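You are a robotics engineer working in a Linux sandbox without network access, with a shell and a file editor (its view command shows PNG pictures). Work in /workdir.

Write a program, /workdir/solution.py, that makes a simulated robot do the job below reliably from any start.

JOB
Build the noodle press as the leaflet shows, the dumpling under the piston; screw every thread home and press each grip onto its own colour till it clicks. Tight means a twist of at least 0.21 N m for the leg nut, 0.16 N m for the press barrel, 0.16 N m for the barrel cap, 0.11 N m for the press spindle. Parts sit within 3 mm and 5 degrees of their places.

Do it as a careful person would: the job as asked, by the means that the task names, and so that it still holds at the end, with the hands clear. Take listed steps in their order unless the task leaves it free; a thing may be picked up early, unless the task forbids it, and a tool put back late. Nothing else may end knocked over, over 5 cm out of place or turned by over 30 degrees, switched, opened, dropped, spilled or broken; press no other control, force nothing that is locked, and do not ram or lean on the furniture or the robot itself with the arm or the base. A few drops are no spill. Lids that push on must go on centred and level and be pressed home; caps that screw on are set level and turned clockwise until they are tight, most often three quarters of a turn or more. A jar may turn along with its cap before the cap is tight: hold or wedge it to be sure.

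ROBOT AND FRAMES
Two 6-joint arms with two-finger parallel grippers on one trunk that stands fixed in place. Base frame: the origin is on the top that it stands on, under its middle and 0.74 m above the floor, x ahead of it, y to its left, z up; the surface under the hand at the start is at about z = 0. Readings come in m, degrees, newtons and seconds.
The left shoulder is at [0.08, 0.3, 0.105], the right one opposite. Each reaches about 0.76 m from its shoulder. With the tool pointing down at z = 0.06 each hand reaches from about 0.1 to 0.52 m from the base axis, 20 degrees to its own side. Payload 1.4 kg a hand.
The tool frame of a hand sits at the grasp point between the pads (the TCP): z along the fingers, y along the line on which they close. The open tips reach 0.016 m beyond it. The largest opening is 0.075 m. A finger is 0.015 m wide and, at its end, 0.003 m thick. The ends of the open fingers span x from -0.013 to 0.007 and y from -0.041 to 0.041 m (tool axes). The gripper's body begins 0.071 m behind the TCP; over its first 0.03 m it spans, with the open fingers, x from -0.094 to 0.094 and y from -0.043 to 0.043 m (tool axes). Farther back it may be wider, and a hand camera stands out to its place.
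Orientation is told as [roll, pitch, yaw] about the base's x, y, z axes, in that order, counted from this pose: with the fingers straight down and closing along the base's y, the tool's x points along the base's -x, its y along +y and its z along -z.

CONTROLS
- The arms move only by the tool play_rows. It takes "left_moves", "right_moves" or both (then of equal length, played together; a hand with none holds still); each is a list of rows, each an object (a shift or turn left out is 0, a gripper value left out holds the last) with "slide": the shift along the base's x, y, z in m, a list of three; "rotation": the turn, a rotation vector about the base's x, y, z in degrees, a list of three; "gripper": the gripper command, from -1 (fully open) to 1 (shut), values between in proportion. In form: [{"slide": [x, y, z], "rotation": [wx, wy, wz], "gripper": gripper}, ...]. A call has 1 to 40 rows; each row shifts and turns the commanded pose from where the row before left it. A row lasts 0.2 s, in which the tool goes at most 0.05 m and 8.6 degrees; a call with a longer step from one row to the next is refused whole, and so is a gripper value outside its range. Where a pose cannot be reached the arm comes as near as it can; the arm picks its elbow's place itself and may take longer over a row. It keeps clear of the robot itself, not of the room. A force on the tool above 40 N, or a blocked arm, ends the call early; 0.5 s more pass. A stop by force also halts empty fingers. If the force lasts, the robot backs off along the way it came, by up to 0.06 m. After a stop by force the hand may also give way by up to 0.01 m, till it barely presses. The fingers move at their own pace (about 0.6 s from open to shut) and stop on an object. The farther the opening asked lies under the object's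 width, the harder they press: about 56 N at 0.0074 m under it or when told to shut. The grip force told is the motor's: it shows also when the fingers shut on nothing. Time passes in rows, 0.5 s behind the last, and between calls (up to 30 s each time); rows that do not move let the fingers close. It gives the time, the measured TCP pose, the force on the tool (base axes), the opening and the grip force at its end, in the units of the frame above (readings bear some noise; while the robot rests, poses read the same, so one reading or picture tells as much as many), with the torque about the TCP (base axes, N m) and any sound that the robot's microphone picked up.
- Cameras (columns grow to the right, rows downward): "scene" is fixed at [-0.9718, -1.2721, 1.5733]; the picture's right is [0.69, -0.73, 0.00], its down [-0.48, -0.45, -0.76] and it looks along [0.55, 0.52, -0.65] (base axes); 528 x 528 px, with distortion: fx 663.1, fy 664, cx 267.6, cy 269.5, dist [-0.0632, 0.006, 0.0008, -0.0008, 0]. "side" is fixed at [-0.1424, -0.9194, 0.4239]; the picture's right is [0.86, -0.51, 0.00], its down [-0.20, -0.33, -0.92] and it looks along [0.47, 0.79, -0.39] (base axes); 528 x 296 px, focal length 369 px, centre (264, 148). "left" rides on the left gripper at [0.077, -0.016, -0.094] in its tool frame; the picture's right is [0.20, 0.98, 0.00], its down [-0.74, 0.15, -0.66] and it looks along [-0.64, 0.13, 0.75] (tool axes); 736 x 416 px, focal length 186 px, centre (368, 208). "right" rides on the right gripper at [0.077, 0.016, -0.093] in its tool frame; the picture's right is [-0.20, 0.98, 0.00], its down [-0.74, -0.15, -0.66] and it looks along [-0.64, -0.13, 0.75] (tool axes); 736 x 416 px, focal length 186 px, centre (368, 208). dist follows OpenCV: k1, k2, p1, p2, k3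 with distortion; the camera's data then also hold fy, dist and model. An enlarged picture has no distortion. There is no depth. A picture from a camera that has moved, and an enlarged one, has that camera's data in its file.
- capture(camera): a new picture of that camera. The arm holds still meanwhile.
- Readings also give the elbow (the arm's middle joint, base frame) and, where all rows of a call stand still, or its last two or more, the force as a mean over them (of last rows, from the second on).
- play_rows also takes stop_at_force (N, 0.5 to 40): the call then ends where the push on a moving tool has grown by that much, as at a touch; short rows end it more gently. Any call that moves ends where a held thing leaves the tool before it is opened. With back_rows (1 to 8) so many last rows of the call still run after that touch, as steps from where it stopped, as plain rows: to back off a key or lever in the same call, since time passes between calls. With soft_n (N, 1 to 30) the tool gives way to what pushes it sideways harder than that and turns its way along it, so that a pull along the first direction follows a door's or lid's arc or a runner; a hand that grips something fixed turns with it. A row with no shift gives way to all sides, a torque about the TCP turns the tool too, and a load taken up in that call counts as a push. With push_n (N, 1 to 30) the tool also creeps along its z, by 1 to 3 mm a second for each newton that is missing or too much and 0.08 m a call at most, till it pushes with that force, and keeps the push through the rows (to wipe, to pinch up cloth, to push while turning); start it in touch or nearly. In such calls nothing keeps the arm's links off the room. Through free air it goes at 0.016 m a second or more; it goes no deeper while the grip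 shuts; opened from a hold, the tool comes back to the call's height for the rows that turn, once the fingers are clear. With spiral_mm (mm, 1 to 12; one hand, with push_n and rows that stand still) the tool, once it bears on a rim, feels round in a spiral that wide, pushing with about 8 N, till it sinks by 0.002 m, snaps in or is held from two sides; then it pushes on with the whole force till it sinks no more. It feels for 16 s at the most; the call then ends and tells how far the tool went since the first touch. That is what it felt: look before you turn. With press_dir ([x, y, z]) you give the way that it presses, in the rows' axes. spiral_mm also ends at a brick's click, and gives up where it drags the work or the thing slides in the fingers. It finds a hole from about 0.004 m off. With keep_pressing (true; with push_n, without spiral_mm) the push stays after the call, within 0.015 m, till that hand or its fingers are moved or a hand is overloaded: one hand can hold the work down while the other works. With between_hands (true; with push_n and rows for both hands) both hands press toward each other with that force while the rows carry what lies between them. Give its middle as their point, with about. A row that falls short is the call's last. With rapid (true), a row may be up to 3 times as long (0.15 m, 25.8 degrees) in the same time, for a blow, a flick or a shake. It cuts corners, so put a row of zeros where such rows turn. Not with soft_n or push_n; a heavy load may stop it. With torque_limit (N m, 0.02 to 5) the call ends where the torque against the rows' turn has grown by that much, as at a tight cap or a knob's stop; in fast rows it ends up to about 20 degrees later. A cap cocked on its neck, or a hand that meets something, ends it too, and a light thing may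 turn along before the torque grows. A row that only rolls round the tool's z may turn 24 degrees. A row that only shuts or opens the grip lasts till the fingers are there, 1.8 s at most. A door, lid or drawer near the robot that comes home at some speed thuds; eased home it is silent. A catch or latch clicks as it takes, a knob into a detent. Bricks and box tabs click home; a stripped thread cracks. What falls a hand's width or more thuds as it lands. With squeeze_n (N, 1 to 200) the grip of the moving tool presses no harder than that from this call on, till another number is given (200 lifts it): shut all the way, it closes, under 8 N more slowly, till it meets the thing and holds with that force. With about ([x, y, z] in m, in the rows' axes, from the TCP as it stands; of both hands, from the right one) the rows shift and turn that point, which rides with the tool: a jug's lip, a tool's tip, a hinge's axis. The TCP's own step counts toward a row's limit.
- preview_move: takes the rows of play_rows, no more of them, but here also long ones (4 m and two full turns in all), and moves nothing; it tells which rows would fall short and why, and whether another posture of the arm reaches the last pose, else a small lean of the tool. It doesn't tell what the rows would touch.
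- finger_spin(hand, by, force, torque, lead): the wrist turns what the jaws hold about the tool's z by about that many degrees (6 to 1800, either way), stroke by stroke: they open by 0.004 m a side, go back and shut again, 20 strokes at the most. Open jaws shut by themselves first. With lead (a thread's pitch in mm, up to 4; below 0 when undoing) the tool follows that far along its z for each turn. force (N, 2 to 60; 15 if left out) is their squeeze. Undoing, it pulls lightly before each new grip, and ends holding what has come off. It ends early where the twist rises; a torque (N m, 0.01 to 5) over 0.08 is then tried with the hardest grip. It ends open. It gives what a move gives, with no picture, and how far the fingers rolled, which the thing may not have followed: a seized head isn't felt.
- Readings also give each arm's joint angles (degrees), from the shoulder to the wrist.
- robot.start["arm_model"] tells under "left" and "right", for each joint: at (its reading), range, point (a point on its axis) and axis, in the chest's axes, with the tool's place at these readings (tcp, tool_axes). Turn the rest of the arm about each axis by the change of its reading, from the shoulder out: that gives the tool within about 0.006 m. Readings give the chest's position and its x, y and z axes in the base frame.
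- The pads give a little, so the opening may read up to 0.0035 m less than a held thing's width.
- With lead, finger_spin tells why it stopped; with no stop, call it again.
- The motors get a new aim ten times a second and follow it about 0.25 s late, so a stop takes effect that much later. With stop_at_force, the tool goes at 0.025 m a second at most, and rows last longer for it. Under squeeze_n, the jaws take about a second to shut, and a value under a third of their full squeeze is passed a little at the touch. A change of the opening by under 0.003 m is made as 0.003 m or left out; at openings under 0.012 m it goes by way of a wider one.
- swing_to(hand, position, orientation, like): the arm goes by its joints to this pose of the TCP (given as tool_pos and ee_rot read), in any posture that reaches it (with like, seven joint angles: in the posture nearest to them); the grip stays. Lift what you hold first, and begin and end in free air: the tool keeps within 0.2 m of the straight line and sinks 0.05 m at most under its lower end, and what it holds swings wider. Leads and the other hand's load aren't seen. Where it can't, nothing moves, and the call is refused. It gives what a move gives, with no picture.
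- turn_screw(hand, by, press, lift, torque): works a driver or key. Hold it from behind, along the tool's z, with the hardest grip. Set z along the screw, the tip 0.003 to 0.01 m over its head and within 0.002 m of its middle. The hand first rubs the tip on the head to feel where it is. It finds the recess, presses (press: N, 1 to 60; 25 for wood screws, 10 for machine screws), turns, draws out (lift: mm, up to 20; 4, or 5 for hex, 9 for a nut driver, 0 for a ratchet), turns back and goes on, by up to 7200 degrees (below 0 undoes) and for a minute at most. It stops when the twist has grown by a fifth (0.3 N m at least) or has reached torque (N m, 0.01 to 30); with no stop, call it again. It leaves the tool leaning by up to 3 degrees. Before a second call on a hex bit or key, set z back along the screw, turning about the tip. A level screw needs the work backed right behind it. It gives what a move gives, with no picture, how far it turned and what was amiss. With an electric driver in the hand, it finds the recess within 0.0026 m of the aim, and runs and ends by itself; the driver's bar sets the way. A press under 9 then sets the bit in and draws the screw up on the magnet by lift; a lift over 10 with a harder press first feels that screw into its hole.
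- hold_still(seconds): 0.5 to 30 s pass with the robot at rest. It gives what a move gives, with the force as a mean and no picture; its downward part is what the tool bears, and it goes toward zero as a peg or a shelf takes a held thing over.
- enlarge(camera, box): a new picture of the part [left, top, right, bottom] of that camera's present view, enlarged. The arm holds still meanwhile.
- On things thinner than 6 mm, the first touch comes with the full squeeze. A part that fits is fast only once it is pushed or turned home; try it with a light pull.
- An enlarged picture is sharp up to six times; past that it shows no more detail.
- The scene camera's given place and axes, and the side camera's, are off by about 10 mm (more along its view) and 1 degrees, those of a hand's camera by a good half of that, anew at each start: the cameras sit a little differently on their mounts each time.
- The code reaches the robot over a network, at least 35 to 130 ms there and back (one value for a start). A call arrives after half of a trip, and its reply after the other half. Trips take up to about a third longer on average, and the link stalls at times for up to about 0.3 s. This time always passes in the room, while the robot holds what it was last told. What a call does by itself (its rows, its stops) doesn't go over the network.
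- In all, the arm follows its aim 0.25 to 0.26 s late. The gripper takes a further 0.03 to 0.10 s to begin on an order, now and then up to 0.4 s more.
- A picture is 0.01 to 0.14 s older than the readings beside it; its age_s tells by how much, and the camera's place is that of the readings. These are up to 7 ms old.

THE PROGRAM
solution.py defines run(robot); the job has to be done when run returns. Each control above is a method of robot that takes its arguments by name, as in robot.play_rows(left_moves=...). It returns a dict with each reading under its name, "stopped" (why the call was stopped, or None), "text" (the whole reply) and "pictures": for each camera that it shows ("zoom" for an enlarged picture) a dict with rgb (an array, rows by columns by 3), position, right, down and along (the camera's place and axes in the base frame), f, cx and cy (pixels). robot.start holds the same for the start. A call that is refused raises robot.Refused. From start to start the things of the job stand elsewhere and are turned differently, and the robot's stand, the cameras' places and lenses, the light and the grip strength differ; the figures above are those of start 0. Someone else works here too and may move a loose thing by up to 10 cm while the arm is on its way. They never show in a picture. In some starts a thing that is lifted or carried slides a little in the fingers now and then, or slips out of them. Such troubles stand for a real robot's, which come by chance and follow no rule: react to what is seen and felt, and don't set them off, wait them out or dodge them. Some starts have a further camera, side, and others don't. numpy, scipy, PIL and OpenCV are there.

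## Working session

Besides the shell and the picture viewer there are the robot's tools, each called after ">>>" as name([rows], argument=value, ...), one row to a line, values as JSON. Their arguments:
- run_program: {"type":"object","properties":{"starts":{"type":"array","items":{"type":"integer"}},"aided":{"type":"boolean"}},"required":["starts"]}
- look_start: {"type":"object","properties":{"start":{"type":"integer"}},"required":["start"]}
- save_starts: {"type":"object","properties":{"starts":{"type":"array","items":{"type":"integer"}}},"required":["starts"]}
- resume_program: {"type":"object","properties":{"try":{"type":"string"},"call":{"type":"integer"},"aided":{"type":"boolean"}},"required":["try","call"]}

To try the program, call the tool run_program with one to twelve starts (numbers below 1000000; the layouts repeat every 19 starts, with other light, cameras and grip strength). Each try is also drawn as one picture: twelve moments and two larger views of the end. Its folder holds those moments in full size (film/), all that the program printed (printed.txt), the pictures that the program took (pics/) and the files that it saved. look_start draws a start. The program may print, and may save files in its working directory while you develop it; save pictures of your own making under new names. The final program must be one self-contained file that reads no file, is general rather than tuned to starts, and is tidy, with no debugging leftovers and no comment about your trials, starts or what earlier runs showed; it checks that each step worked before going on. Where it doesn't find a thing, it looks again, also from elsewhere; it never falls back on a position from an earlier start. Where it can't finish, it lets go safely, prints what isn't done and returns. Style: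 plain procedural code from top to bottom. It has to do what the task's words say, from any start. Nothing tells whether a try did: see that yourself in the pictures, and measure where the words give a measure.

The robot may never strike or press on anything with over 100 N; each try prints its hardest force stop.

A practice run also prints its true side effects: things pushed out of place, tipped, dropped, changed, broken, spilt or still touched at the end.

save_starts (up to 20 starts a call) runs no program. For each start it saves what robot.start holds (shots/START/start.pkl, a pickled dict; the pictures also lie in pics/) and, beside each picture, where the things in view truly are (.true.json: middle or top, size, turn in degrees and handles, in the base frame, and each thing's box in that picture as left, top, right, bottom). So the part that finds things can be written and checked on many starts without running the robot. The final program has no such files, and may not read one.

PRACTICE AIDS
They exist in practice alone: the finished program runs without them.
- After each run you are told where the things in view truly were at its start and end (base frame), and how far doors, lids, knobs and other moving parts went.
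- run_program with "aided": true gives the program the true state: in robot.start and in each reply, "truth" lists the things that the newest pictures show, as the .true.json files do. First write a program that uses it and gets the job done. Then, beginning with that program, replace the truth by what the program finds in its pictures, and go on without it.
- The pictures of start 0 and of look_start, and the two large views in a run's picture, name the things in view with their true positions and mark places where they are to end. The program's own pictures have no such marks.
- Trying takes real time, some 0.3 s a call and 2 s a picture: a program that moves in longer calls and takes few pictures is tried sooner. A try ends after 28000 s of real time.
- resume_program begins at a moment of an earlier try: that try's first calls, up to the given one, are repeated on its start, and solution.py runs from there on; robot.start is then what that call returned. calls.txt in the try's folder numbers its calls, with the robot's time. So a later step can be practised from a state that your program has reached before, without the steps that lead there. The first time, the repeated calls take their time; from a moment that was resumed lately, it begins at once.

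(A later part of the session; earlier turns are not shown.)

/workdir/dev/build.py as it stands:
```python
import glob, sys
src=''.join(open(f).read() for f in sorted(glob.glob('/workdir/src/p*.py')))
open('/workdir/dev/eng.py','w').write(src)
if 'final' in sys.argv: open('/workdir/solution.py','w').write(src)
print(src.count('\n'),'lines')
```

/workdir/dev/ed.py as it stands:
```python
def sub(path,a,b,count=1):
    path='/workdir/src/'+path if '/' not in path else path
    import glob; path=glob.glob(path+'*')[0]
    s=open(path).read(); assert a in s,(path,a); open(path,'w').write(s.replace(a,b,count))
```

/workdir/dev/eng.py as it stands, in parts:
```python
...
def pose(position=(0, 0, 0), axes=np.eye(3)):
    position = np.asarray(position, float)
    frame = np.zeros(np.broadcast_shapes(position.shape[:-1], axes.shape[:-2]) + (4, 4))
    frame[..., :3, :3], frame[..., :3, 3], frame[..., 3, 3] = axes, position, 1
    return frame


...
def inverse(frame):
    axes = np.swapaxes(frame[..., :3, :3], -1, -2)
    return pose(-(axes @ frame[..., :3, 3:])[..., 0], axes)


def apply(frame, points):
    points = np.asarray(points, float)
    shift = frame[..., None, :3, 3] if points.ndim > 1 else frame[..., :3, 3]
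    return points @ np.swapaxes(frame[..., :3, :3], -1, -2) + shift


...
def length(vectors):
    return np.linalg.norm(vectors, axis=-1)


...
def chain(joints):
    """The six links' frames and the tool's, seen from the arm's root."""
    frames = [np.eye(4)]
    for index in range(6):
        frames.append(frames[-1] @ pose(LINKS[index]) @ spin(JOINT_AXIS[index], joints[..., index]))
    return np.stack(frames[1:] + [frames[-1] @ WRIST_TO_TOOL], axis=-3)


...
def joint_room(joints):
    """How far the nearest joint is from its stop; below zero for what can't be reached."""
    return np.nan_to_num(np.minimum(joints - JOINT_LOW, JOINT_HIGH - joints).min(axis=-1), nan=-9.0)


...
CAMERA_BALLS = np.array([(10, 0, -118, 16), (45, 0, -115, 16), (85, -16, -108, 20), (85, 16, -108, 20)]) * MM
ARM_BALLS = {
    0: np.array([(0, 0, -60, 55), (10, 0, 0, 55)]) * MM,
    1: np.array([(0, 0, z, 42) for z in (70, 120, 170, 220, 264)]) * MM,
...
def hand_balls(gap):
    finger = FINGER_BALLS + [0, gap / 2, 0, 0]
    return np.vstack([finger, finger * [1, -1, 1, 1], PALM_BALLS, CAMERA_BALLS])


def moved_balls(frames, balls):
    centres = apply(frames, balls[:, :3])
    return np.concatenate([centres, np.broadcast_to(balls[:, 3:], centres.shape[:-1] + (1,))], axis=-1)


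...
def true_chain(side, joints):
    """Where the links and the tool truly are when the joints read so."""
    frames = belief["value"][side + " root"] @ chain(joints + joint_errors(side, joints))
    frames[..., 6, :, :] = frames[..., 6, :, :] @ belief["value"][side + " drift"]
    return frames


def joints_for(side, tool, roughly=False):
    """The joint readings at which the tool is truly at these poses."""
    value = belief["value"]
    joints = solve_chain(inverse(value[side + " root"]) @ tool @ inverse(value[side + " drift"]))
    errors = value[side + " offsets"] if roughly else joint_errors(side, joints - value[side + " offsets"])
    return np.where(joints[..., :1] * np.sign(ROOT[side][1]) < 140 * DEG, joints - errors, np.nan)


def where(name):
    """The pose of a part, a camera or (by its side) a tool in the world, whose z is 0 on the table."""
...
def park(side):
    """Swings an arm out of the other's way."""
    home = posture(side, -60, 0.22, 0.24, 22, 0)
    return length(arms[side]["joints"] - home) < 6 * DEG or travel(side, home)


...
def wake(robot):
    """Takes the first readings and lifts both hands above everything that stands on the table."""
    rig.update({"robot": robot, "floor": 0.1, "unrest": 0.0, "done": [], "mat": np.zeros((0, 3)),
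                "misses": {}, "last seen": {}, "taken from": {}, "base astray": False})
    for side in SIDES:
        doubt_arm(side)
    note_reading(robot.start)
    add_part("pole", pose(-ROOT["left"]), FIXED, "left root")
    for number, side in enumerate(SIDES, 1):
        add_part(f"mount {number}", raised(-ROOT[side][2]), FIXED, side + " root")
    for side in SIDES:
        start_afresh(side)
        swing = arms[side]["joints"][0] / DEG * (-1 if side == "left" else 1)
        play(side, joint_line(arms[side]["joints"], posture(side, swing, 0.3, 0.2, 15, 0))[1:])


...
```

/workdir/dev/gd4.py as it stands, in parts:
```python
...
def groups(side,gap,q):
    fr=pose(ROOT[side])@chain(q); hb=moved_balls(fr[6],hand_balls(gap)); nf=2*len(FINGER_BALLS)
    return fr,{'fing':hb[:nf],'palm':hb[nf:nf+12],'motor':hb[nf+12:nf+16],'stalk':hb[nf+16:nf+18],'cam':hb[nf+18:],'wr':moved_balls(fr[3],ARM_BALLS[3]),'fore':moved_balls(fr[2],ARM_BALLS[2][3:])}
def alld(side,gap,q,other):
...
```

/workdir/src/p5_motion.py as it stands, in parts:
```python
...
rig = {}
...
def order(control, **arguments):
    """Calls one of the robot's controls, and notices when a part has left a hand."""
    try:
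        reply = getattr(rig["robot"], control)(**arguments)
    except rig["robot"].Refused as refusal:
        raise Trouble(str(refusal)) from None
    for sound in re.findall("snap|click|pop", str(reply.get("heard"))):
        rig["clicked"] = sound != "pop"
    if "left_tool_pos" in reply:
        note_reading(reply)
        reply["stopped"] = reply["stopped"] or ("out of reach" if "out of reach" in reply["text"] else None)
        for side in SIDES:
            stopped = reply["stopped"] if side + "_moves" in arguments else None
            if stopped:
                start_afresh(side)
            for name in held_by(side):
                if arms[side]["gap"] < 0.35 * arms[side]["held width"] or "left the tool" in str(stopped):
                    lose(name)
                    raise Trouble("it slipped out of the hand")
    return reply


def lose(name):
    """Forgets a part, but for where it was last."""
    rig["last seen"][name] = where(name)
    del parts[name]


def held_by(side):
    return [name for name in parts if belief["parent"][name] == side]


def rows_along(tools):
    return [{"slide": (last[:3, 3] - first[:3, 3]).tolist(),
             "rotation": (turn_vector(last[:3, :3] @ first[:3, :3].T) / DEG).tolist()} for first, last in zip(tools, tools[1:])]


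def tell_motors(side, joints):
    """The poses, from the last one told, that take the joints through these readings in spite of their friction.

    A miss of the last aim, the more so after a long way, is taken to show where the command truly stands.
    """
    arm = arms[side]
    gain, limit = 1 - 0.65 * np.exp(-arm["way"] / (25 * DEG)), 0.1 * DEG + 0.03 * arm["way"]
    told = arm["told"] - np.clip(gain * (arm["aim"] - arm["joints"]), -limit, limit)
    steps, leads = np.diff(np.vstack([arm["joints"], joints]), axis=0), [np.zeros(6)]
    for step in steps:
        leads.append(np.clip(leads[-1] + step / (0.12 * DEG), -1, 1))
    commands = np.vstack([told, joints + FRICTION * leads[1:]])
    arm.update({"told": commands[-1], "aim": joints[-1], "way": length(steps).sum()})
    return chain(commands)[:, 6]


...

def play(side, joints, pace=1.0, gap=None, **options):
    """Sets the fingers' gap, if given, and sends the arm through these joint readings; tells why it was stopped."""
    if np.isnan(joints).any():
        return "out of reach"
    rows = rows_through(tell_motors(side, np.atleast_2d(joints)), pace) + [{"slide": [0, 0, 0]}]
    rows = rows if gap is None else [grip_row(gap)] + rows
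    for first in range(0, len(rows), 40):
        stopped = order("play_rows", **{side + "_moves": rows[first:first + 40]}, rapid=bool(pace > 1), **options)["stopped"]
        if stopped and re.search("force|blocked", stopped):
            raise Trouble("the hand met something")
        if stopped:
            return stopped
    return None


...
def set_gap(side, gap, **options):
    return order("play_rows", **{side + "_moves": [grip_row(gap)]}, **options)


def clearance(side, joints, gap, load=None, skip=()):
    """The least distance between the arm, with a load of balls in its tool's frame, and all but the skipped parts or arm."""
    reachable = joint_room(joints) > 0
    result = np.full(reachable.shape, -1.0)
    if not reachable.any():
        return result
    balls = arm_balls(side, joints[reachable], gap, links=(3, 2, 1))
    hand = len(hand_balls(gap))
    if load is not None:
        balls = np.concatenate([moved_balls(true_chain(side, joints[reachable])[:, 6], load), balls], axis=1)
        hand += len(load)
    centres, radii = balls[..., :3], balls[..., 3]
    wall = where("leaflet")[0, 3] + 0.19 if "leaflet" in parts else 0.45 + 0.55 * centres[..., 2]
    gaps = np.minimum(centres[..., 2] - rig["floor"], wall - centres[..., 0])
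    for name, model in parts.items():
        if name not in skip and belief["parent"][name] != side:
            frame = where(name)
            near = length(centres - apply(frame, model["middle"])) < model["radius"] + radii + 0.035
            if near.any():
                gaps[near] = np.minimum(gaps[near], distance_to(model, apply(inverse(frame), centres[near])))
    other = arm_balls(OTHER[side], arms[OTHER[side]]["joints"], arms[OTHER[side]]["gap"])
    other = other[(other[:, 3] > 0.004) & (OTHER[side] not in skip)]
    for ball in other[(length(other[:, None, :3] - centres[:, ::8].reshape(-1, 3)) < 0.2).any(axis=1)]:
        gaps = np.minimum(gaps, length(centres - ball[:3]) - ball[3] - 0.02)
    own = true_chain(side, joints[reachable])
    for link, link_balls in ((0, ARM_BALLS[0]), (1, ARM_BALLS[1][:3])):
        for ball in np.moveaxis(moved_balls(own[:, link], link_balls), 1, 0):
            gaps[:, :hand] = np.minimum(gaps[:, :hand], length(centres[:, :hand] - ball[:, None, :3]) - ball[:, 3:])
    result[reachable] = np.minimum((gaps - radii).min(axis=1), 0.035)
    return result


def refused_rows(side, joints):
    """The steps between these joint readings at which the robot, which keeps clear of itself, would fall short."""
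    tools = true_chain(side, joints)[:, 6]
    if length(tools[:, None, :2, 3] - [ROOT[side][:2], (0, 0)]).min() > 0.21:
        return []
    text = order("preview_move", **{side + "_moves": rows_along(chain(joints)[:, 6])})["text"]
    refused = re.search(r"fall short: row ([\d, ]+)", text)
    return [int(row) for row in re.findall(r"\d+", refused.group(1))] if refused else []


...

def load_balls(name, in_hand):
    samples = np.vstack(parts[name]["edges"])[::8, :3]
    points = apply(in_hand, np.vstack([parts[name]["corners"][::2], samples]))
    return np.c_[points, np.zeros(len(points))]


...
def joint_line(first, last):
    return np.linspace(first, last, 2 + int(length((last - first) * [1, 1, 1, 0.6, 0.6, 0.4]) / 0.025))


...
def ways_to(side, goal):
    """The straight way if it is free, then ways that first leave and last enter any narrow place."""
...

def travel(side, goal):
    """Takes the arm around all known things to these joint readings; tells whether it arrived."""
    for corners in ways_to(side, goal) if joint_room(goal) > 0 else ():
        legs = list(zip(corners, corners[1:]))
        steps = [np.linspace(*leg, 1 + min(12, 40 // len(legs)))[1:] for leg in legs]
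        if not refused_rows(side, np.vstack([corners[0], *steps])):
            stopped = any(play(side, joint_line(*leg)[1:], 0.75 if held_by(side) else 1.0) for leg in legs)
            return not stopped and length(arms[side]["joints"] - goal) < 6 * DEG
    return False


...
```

```bash
cd /workdir/dev; cat > gd5.py <<'E'
from gd4 import *
np.set_printoptions(precision=0,suppress=True,linewidth=200)
rows=[]
for s,g,a,b,w,o in B:
    if 'body' not in w: continue
    q=(a+b)/2; r=alld(s,g,q,o); ks=sorted(r,key=r.get)[:3]
    if r[ks[0]]>14:
        fr,G=groups(s,g,q); step=length(chain(a)[6,:3,3]-chain(b)[6,:3,3])/MM
        rows.append((ks[0],s[0],int(g*1e3),(q/DEG).round(),'step %.0f'%step,[(k,round(r[k])) for k in ks],(fr[6,:3,3]-ROOT[s]*[1,1,0])/MM))
for r in sorted(rows,key=lambda r:r[0])[::2]: print(*r[1:])
E
python gd5.py | cut -c1-170
```

```text
r 41 [-100.  -31.   53.  -28.    5.   43.] step 6 [('cam0', 14), ('fingM', 25), ('fing0', 25)] [ -40. -124.   52.]
r 75 [-29.   5.  42. -16. -26. -56.] step 11 [('cam0', 34), ('fingM', 38), ('fing0', 41)] [ 78. -89.  36.]
r 15 [-74. -10.  44. -18. -20. -47.] step 11 [('cam0', 23), ('fingM', 25), ('cam1', 26)] [   6. -116.   54.]
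r 41 [ 56.  -1.  38. -16.  11. -22.] step 10 [('cam1', 20), ('fingM', 38), ('cam0', 52)] [ 30. 130.  65.]
r 75 [-100.   -6.   39.  -20.    0.  -33.] step 7 [('cam1', 32), ('fingM', 37), ('cam0', 48)] [   1. -141.   58.]
r 15 [ 61. -17.  44. -15.  -1. -40.] step 9 [('cam1', 28), ('fing0', 29), ('palm0', 35)] [ 27. 104.  72.]
l 50 [-26.  12.  40.  -9. -25. -51.] step 6 [('cam1', 23), ('fingM', 27), ('fing0', 32)] [ 64. -74.  51.]
l 50 [ 90.  -2.  36.  -8. -16. -33.] step 9 [('cam1', 15), ('fing0', 37), ('fingM', 45)] [ 24. 109.  82.]
r 41 [-77. -24.  52. -22.   2. -57.] step 7 [('fing0', 14), ('palm0', 19), ('fingM', 26)] [ 66. -97.  51.]
r 41 [-126.  -27.   53.  -22.   31.   73.] step 7 [('fing0', 22), ('palm0', 24), ('cam0', 28)] [ -30. -128.   52.]
r 41 [-118.   -6.   41.  -12.   10.   48.] step 6 [('fing0', 27), ('fingM', 30), ('cam1', 40)] [-55. -92.  64.]
r 41 [-90. -36.  56. -24.   1. -83.] step 4 [('fing0', 17), ('palm0', 18), ('fingM', 24)] [  47. -126.   52.]
r 41 [ -45.  -18.   48.  -11.  -22. -104.] step 5 [('fing0', 18), ('fingM', 22), ('palm0', 27)] [ 61. -95.  50.]
r 41 [ -77.  -31.   53.  -18.  -32. -101.] step 5 [('fing0', 18), ('palm0', 20), ('fingM', 29)] [ -23. -131.   56.]
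r 41 [ 55. -17.  47. -18.  -5. -46.] step 5 [('fing0', 19), ('fingM', 26), ('palm0', 29)] [48. 96. 56.]
r 41 [-63. -27.  47. -11.   7. 102.] step 5 [('fing0', 19), ('palm0', 31), ('fingM', 43)] [  37. -121.   72.]
r 75 [-65.  -6.  38. -12. -22. -88.] step 5 [('fing0', 39), ('fingM', 48), ('fing1', 60)] [  41. -140.   59.]
r 75 [ 49.   4.  37. -11.  -2. -60.] step 6 [('fing0', 31), ('fingM', 39), ('fing1', 51)] [ 57. 116.  55.]
r 75 [-102.  -15.   44.  -21.    8.  -56.] step 4 [('fing0', 33), ('fingM', 40), ('palm0', 55)] [  28. -148.   66.]
r 15 [-76. -16.  45. -14.  -3. -48.] step 4 [('fing0', 26), ('palm0', 31), ('fingM', 39)] [ 49. -91.  67.]
l 50 [ 37.  -4.  42. -14.  16. -32.] step 8 [('fing0', 32), ('cam1', 35), ('fingM', 45)] [ 43. 119.  71.]
l 50 [ 97. -37.  53. -25. -17. -55.] step 10 [('fing0', 15), ('cam0', 17), ('palm0', 20)] [ -2. 128.  63.]
l 50 [ 70. -20.  51. -23.  -1.  47.] step 6 [('fing0', 14), ('fingM', 20), ('palm0', 23)] [70. 90. 44.]
r 41 [ 55. -10.  44. -18.  22.  60.] step 7 [('fingM', 21), ('cam0', 39), ('fing0', 43)] [ 48. 120.  52.]
r 41 [-101.    5.   41.  -11.   12.  -60.] step 7 [('fingM', 26), ('fing0', 42), ('palmM', 55)] [  50. -119.   57.]
r 41 [-55.  -2.  43. -12.  11.  82.] step 3 [('fingM', 16), ('fing0', 28), ('palm0', 45)] [ 55. -97.  43.]
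r 75 [-74. -31.  52. -28.   9.  83.] step 7 [('fingM', 23), ('fing0', 24), ('palm0', 42)] [  25. -154.   53.]
r 15 [-83.  -8.  40.  -9.  18.  78.] step 9 [('fingM', 35), ('fing0', 45), ('palm0', 51)] [  26. -118.   65.]
l 50 [ 95. -36.  56. -26. -22. -99.] step 7 [('fingM', 19), ('fing0', 25), ('palm0', 28)] [ 11. 149.  49.]
l 50 [114.  -9.  52. -33. -23.  34.] step 6 [('fingM', 17), ('cam1', 35), ('cam0', 35)] [ 28. 149.  35.]
r 41 [-58. -28.  57. -26. -20.  51.] step 7 [('palm0', 16), ('fing0', 17), ('fingM', 24)] [ -20. -133.   54.]
r 75 [-65. -46.  66. -56.  33.  49.] step 6 [('wr0', 31), ('cam0', 32), ('camM', 36)] [ 138. -147.   54.]
```

```bash
cd /workdir/dev; cat > gd6.py <<'E'
from gd4 import *
from scipy.optimize import least_squares
np.set_printoptions(precision=1,suppress=True,linewidth=200)
S=[(s,g,(a+b)/2,1) for s,g,a,b,w,o in B if 'body' in w]+[(s,g,q,0) for s,g,q in FREE]
def pts(s,g,q):
    fr=pose(ROOT[s]*[0,0,1])@chain(q); h=np.vstack([moved_balls(fr[6],hand_balls(g)),moved_balls(fr[3],ARM_BALLS[3])])
    return h,apply(inverse(fr[0]),h[:,:3]),apply(inverse(fr[1]),h[:,:3]),h[:,:3]+ROOT[s]*[1,1,0]
X=[np.array(x)/MM for x in zip(*[pts(*e[:3]) for e in S])]; edge=np.array([e[3] for e in S])>0
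nf=2*len(FINGER_BALLS); grp=np.array([0]*nf+[1]*12+[2]*4+[3]*2+[4]*2+[5]*len(ARM_BALLS[3])); R=X[0][0,:,3]
grp[:nf][np.tile(FINGER_BALLS[:,2]>-.02,2)]=6
def box(p,lo,hi): 
    d=np.maximum(lo-p,p-hi); return length(np.maximum(d,0))+np.minimum(d.max(axis=-1),0)
def cap(p,a,b,r):
    a,b=np.array(a,float),np.array(b,float); t=np.clip((p-a)@(b-a)/((b-a)@(b-a)),0,1); return length(p-a-t[...,None]*(b-a))-r
def dists(v):
    W,L0,L1,P=X[0][...,:3],X[1],X[2],X[3]
    return np.array([cap(W,[v[0],-v[1],v[2]],[v[0],v[1],v[2]],v[3]),cap(W,[0,0,0],[0,0,v[4]],v[5]),cap(L0,[v[6],-v[7],v[8]],[v[6],v[7],v[8]],v[9]),cap(L1,[v[10],0,30],[v[10],0,200],v[11]),cap(P,[0,0,0],[0,0,v[12]],v[13]),cap(P,[0,0,0],[0,0,400],v[14])])-R-np.r_[0,v[15:21]][grp]
def res(v):
    g=dists(v).min(axis=(0,2)); return np.r_[np.where(edge,g,np.minimum(g,0)),(v-v0)*.02]
v0=np.array([0,80,10,45, 50,50, 15,20,105-105,50, 0,42, 80,47,22, 0,0,0,0,0,0.])
r=least_squares(res,v0,loss='soft_l1',f_scale=3,x_scale=5,max_nfev=60); v=r.x; print(v)
d=dists(v); g=d.min(axis=(0,2)); print('edge',np.percentile(g[edge],[0,2,10,50,90,98,100]),'free',np.percentile(g[~edge],[0,2,10,50]))
which=d.min(axis=2).argmin(axis=0); wg=grp[d.min(axis=0).argmin(axis=1)]
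for k in range(6):
    for j in range(7):
        m=edge&(which==k)&(wg==j)
        if m.sum()>3: print(k,j,m.sum(),np.percentile(g[m],[2,20,50,80,98]))
E
python gd6.py
```

```text
[  3.7  77.7  33.7  37.1  49.7  47.5  13.2   0.    1.7  53.9  -2.4  41.3  71.1  41.9  16.   -2.2   0.8  -0.9  -6.  -12.7  -0.6]
edge [-21.5  -7.5  -4.2   1.1   6.6  10.6  15.6] free [-28.   -8.8  -4.7   0.8]
0 0 26 [-4.1 -0.9  1.3  3.8  6.6]
0 4 14 [-20.4  -8.5  -2.5   1.6   5.8]
0 6 187 [-8.3 -3.5  0.5  3.4  9.9]
2 0 196 [-5.7 -2.5 -0.1  3.   7.2]
2 1 45 [-5.4 -3.   0.4  3.5  7.5]
2 2 4 [-4.2 -3.  -1.   1.   2.1]
2 3 4 [-0.7  0.8  2.   2.1  2.3]
2 4 97 [-3.4  0.4  3.   6.  10.7]
2 6 22 [-4.7 -1.8 -0.8  0.8  2.6]
3 4 81 [-4.1  0.3  4.7  7.7 12.5]
4 0 5 [-3.8 -3.8 -0.5  6.3  8.4]
4 4 4 [-10.9  -5.6  -0.9   2.2   5.2]
4 6 7 [-6.2 -5.3 -1.   6.4  6.8]
```

```bash
cd /workdir; PYTHONPATH=dev python - <<'E'
from ed import sub
sub('p2','''ARM_BALLS = {
''','''FOOT_BALLS = np.array([(4, y, -71, 38) for y in range(-78, 79, 26)]) * MM
ARM_BALLS = {
''')
sub('p5','''def tell_motors(side, joints):
    """The poses, from the last one told, that take the joints through these readings in spite of their friction.

    A miss of the last aim, the more so after a long way, is taken to show where the command truly stands.
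    """
    arm = arms[side]
    gain, limit = 1 - 0.65 * np.exp(-arm["way"] / (25 * DEG)), 0.1 * DEG + 0.03 * arm["way"]
''','''def tell_motors(side, joints, touch=False):
    """The poses, from the last one told, that take the joints through these readings in spite of their friction.

    A miss of the last aim, the more so after a long way through free air, shows where the command truly stands.
    """
    arm = arms[side]
    gain, limit = 1 - 0.65 * np.exp(-arm["way"] / (25 * DEG)), 0.1 * DEG * (arm["way"] > 0) + 0.03 * arm["way"]
''')
sub('p5','"way": length(steps).sum()})','"way": 0.0 if touch else length(steps).sum()})')
sub('p5','def play(side, joints, pace=1.0, gap=None, **options):','def play(side, joints, pace=1.0, gap=None, touch=False, **options):')
sub('p5','tell_motors(side, np.atleast_2d(joints)), pace)','tell_motors(side, np.atleast_2d(joints), touch), pace)')
sub('p5','''                if arms[side]["gap"] < 0.35 * arms[side]["held width"] or "left the tool" in str(stopped):
''','''                empty = arms[side]["gap"] < 0.35 * arms[side]["held width"] or arms[side]["grip"] < 0.6
                if empty or "left the tool" in str(stopped):
''')
sub('p5','''    rig["last seen"][name] = where(name)
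''','''    rig["last seen"][name] = where(name)
    if belief["parent"][name] not in SIDES:
        rig["last rest"][name] = belief["parent"][name], belief["value"][name]
''')
for p in ('p6','p7','pa'):
    s=open([f for f in __import__('glob').glob('src/%s*'%p)][0]).read()
    open([f for f in __import__('glob').glob('src/%s*'%p)][0],'w').write(s.replace('"taken from"','"last rest"'))
sub('p5','''def clearance(side, joints, gap, load=None, skip=()):''','''def room_from_robot(side, joints, balls):
    """How far balls in the tool's frame are from the arms' feet and from their own arm, as the robot reckons it."""
    frames, across = chain(joints), np.r_[ROOT[OTHER[side]] - ROOT[side], 0]
    hand, room = moved_balls(frames[:, 6], balls), np.full(len(joints), 1.0)
    fixed = np.vstack([FOOT_BALLS, FOOT_BALLS + across, ARM_BALLS[0] + across])
    body = np.concatenate([np.broadcast_to(fixed, (len(joints), *fixed.shape)), moved_balls(frames[:, 0], ARM_BALLS[0]),
                           moved_balls(frames[:, 1], ARM_BALLS[1][:3])], axis=1)
    for ball in np.moveaxis(body, 1, 0):
        near = length(ball[:, :3] - apply(frames[:, 6], (0, 0, -0.07))) < 0.24
        gaps = length(hand[near, :, :3] - ball[near, None, :3]) - hand[near, :, 3] - ball[near, 3:]
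        room[near] = np.minimum(room[near], gaps.min(axis=1))
    return np.maximum(room - 4 * MM, room / 3)


def clearance(side, joints, gap, load=None, skip=()):''')
sub('p5','''    hand = len(hand_balls(gap))
    if load is not None:
        balls = np.concatenate([moved_balls(true_chain(side, joints[reachable])[:, 6], load), balls], axis=1)
        hand += len(load)
''','''    hand = hand_balls(gap)
    if load is not None:
        balls = np.concatenate([moved_balls(true_chain(side, joints[reachable])[:, 6], load), balls], axis=1)
''')
sub('p5','''    own = true_chain(side, joints[reachable])
    for link, link_balls in ((0, ARM_BALLS[0]), (1, ARM_BALLS[1][:3])):
        for ball in np.moveaxis(moved_balls(own[:, link], link_balls), 1, 0):
            gaps[:, :hand] = np.minimum(gaps[:, :hand], length(centres[:, :hand] - ball[:, None, :3]) - ball[:, 3:])
    result[reachable] = np.minimum((gaps - radii).min(axis=1), 0.035)
''','''    own = room_from_robot(side, joints[reachable], hand if load is None else np.vstack([hand, load]))
    result[reachable] = np.minimum(np.minimum((gaps - radii).min(axis=1), own), 0.035)
''')
s=open('src/p5_motion.py').read()
a=s.index('def refused_rows'); b=s.index('def load_balls')
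s=s[:a]+'''def near_the_robot(tools):
    return length(tools[:, None, :2, 3] - [ROOT["left"][:2], ROOT["right"][:2], (0, 0)]).min() < 0.21


def refused_rows(side, joints):
    """The steps between these joint readings at which the robot, which keeps clear of itself, would fall short."""
    if not near_the_robot(true_chain(side, joints)[:, 6]):
        return []
    text = order("preview_move", **{side + "_moves": rows_along(chain(joints)[:, 6])})["text"]
    refused = re.search(r"fall short: row ([\\d, ]+)", text)
    return [int(row) for row in re.findall(r"\\d+", refused.group(1))] if refused else []


'''+s[b:]
s=s.replace('''def travel(side, goal):
    """Takes the arm around all known things to these joint readings; tells whether it arrived."""
    for corners in ways_to(side, goal) if joint_room(goal) > 0 else ():
        legs = list(zip(corners, corners[1:]))
        steps = [np.linspace(*leg, 1 + min(12, 40 // len(legs)))[1:] for leg in legs]
        if not refused_rows(side, np.vstack([corners[0], *steps])):
            stopped = any(play(side, joint_line(*leg)[1:], 0.75 if held_by(side) else 1.0) for leg in legs)
''','''def steps_along(corners):
    """A way in as many steps as a preview takes."""
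    count = min(12, 36 // (len(corners) - 1))
    return np.vstack([corners[0], *(np.linspace(*leg, 1 + count)[1:] for leg in zip(corners, corners[1:]))])


def permitted(side, tools, gap):
    """Whether the robot would let the hand go to these poses."""
    if not near_the_robot(tools):
        return True
    if abs(arms[side]["gap"] - gap) > 2 * MM and not held_by(side):
        set_gap(side, gap, squeeze_n=200)
    park(OTHER[side])
    goals = joints_for(side, tools)
    steps = steps_along(next(ways_to(side, goals[0]), [arms[side]["joints"], goals[0]]))
    return max(refused_rows(side, np.vstack([steps, goals[1:]])), default=0) < len(steps) - 1


def travel(side, goal):
    """Takes the arm around all known things to these joint readings; tells whether it arrived."""
    for corners in ways_to(side, goal) if joint_room(goal) > 0 else ():
        if not refused_rows(side, steps_along(corners)):
            legs = zip(corners, corners[1:])
            stopped = any(play(side, joint_line(*leg)[1:], 0.75 if held_by(side) else 1.0) for leg in legs)
''')
open('src/p5_motion.py','w').write(s)
E
grep -n "permitted\|refused_rows\|taken from" dev/*.py | grep -v "^dev/eng" | cut -c1-160
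```

```text
dev/harness.py:31:    rig.setdefault('last seen',{}); rig.setdefault('taken from',{}); rig.setdefault('base astray',False); rig.setdefault('unrest',0); rig.setd
dev/plantest.py:8:    rig.update({"floor": 0.0, "unrest": 0.0, "done": [], "mat": np.zeros((0, 3)), "misses": {}, "last seen": {}, "taken from": {}})
dev/plantest.py:23:eng.permitted=lambda side,tools,gap: body_room(side,tools,gap)>.005
```

```bash
cd /workdir && ls && ls dev src && wc -l src/*.py && python dev/build.py
```

```text
dev
mc
pics
runs
shots
solution.py
src
start0
dev:
__pycache__
b005.pkl
ba.py
ba2.pkl
ba2.py
bt.py
build.py
cal.py
cal0.pkl
cal0.py
cams0.pkl
carve.py
chk_grip.py
crook.py
d77.py
data.py
dbg.py
dims.py
dims_cap.py
dims_lib.py
dims_sp.py
dims_sp2.py
du.py
ed.py
eng.py
exp_grip.py
exp_guard.py
exp_spindle.py
fr.py
fr1.py
fr2.py
fr3.py
fr4.py
fr5.py
full.py
gd2.py
gd3.py
gd4.py
gd5.py
gd6.py
guardfit.py
harness.py
kerr.py
kerr2.py
kerr3.py
kin.py
kin0.py
lag.py
layouts.py
lg.py
look1.py
look2.py
look3.py
mc_eval.py
mc_make.py
models0.py
mv0.py
pairs.py
pic.py
pinch0.py
pinch1.py
plantest.py
raw.py
replay.py
sh.py
sp1.py
sp2.py
src_bak_0710
src_bak_1130
src_bak_1530
src_bak_1840
src_bak_1945
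src_bak_2130
steps.py
stress.py
t1.py
t10.py
t11.py
t12.py
t13.py
t14.py
t2.py
t3.py
t4.py
t5.py
t6.py
t7.py
t8.py
t9.py
tq.py
tr.sh
traced.py
tt.py
vis0.py
wrist.py

src:
p1_arm.py
p2_shapes.py
p3_belief.py
p4_sight.py
p5_motion.py
p6_finding.py
p7_handling.py
p8_fitting.py
p9_screwing.py
pa_job.py
   154 src/p1_arm.py
   238 src/p2_shapes.py
   178 src/p3_belief.py
   265 src/p4_sight.py
   294 src/p5_motion.py
   472 src/p6_finding.py
   448 src/p7_handling.py
   152 src/p8_fitting.py
   153 src/p9_screwing.py
   273 src/pa_job.py
  2627 total
2627 lines
```

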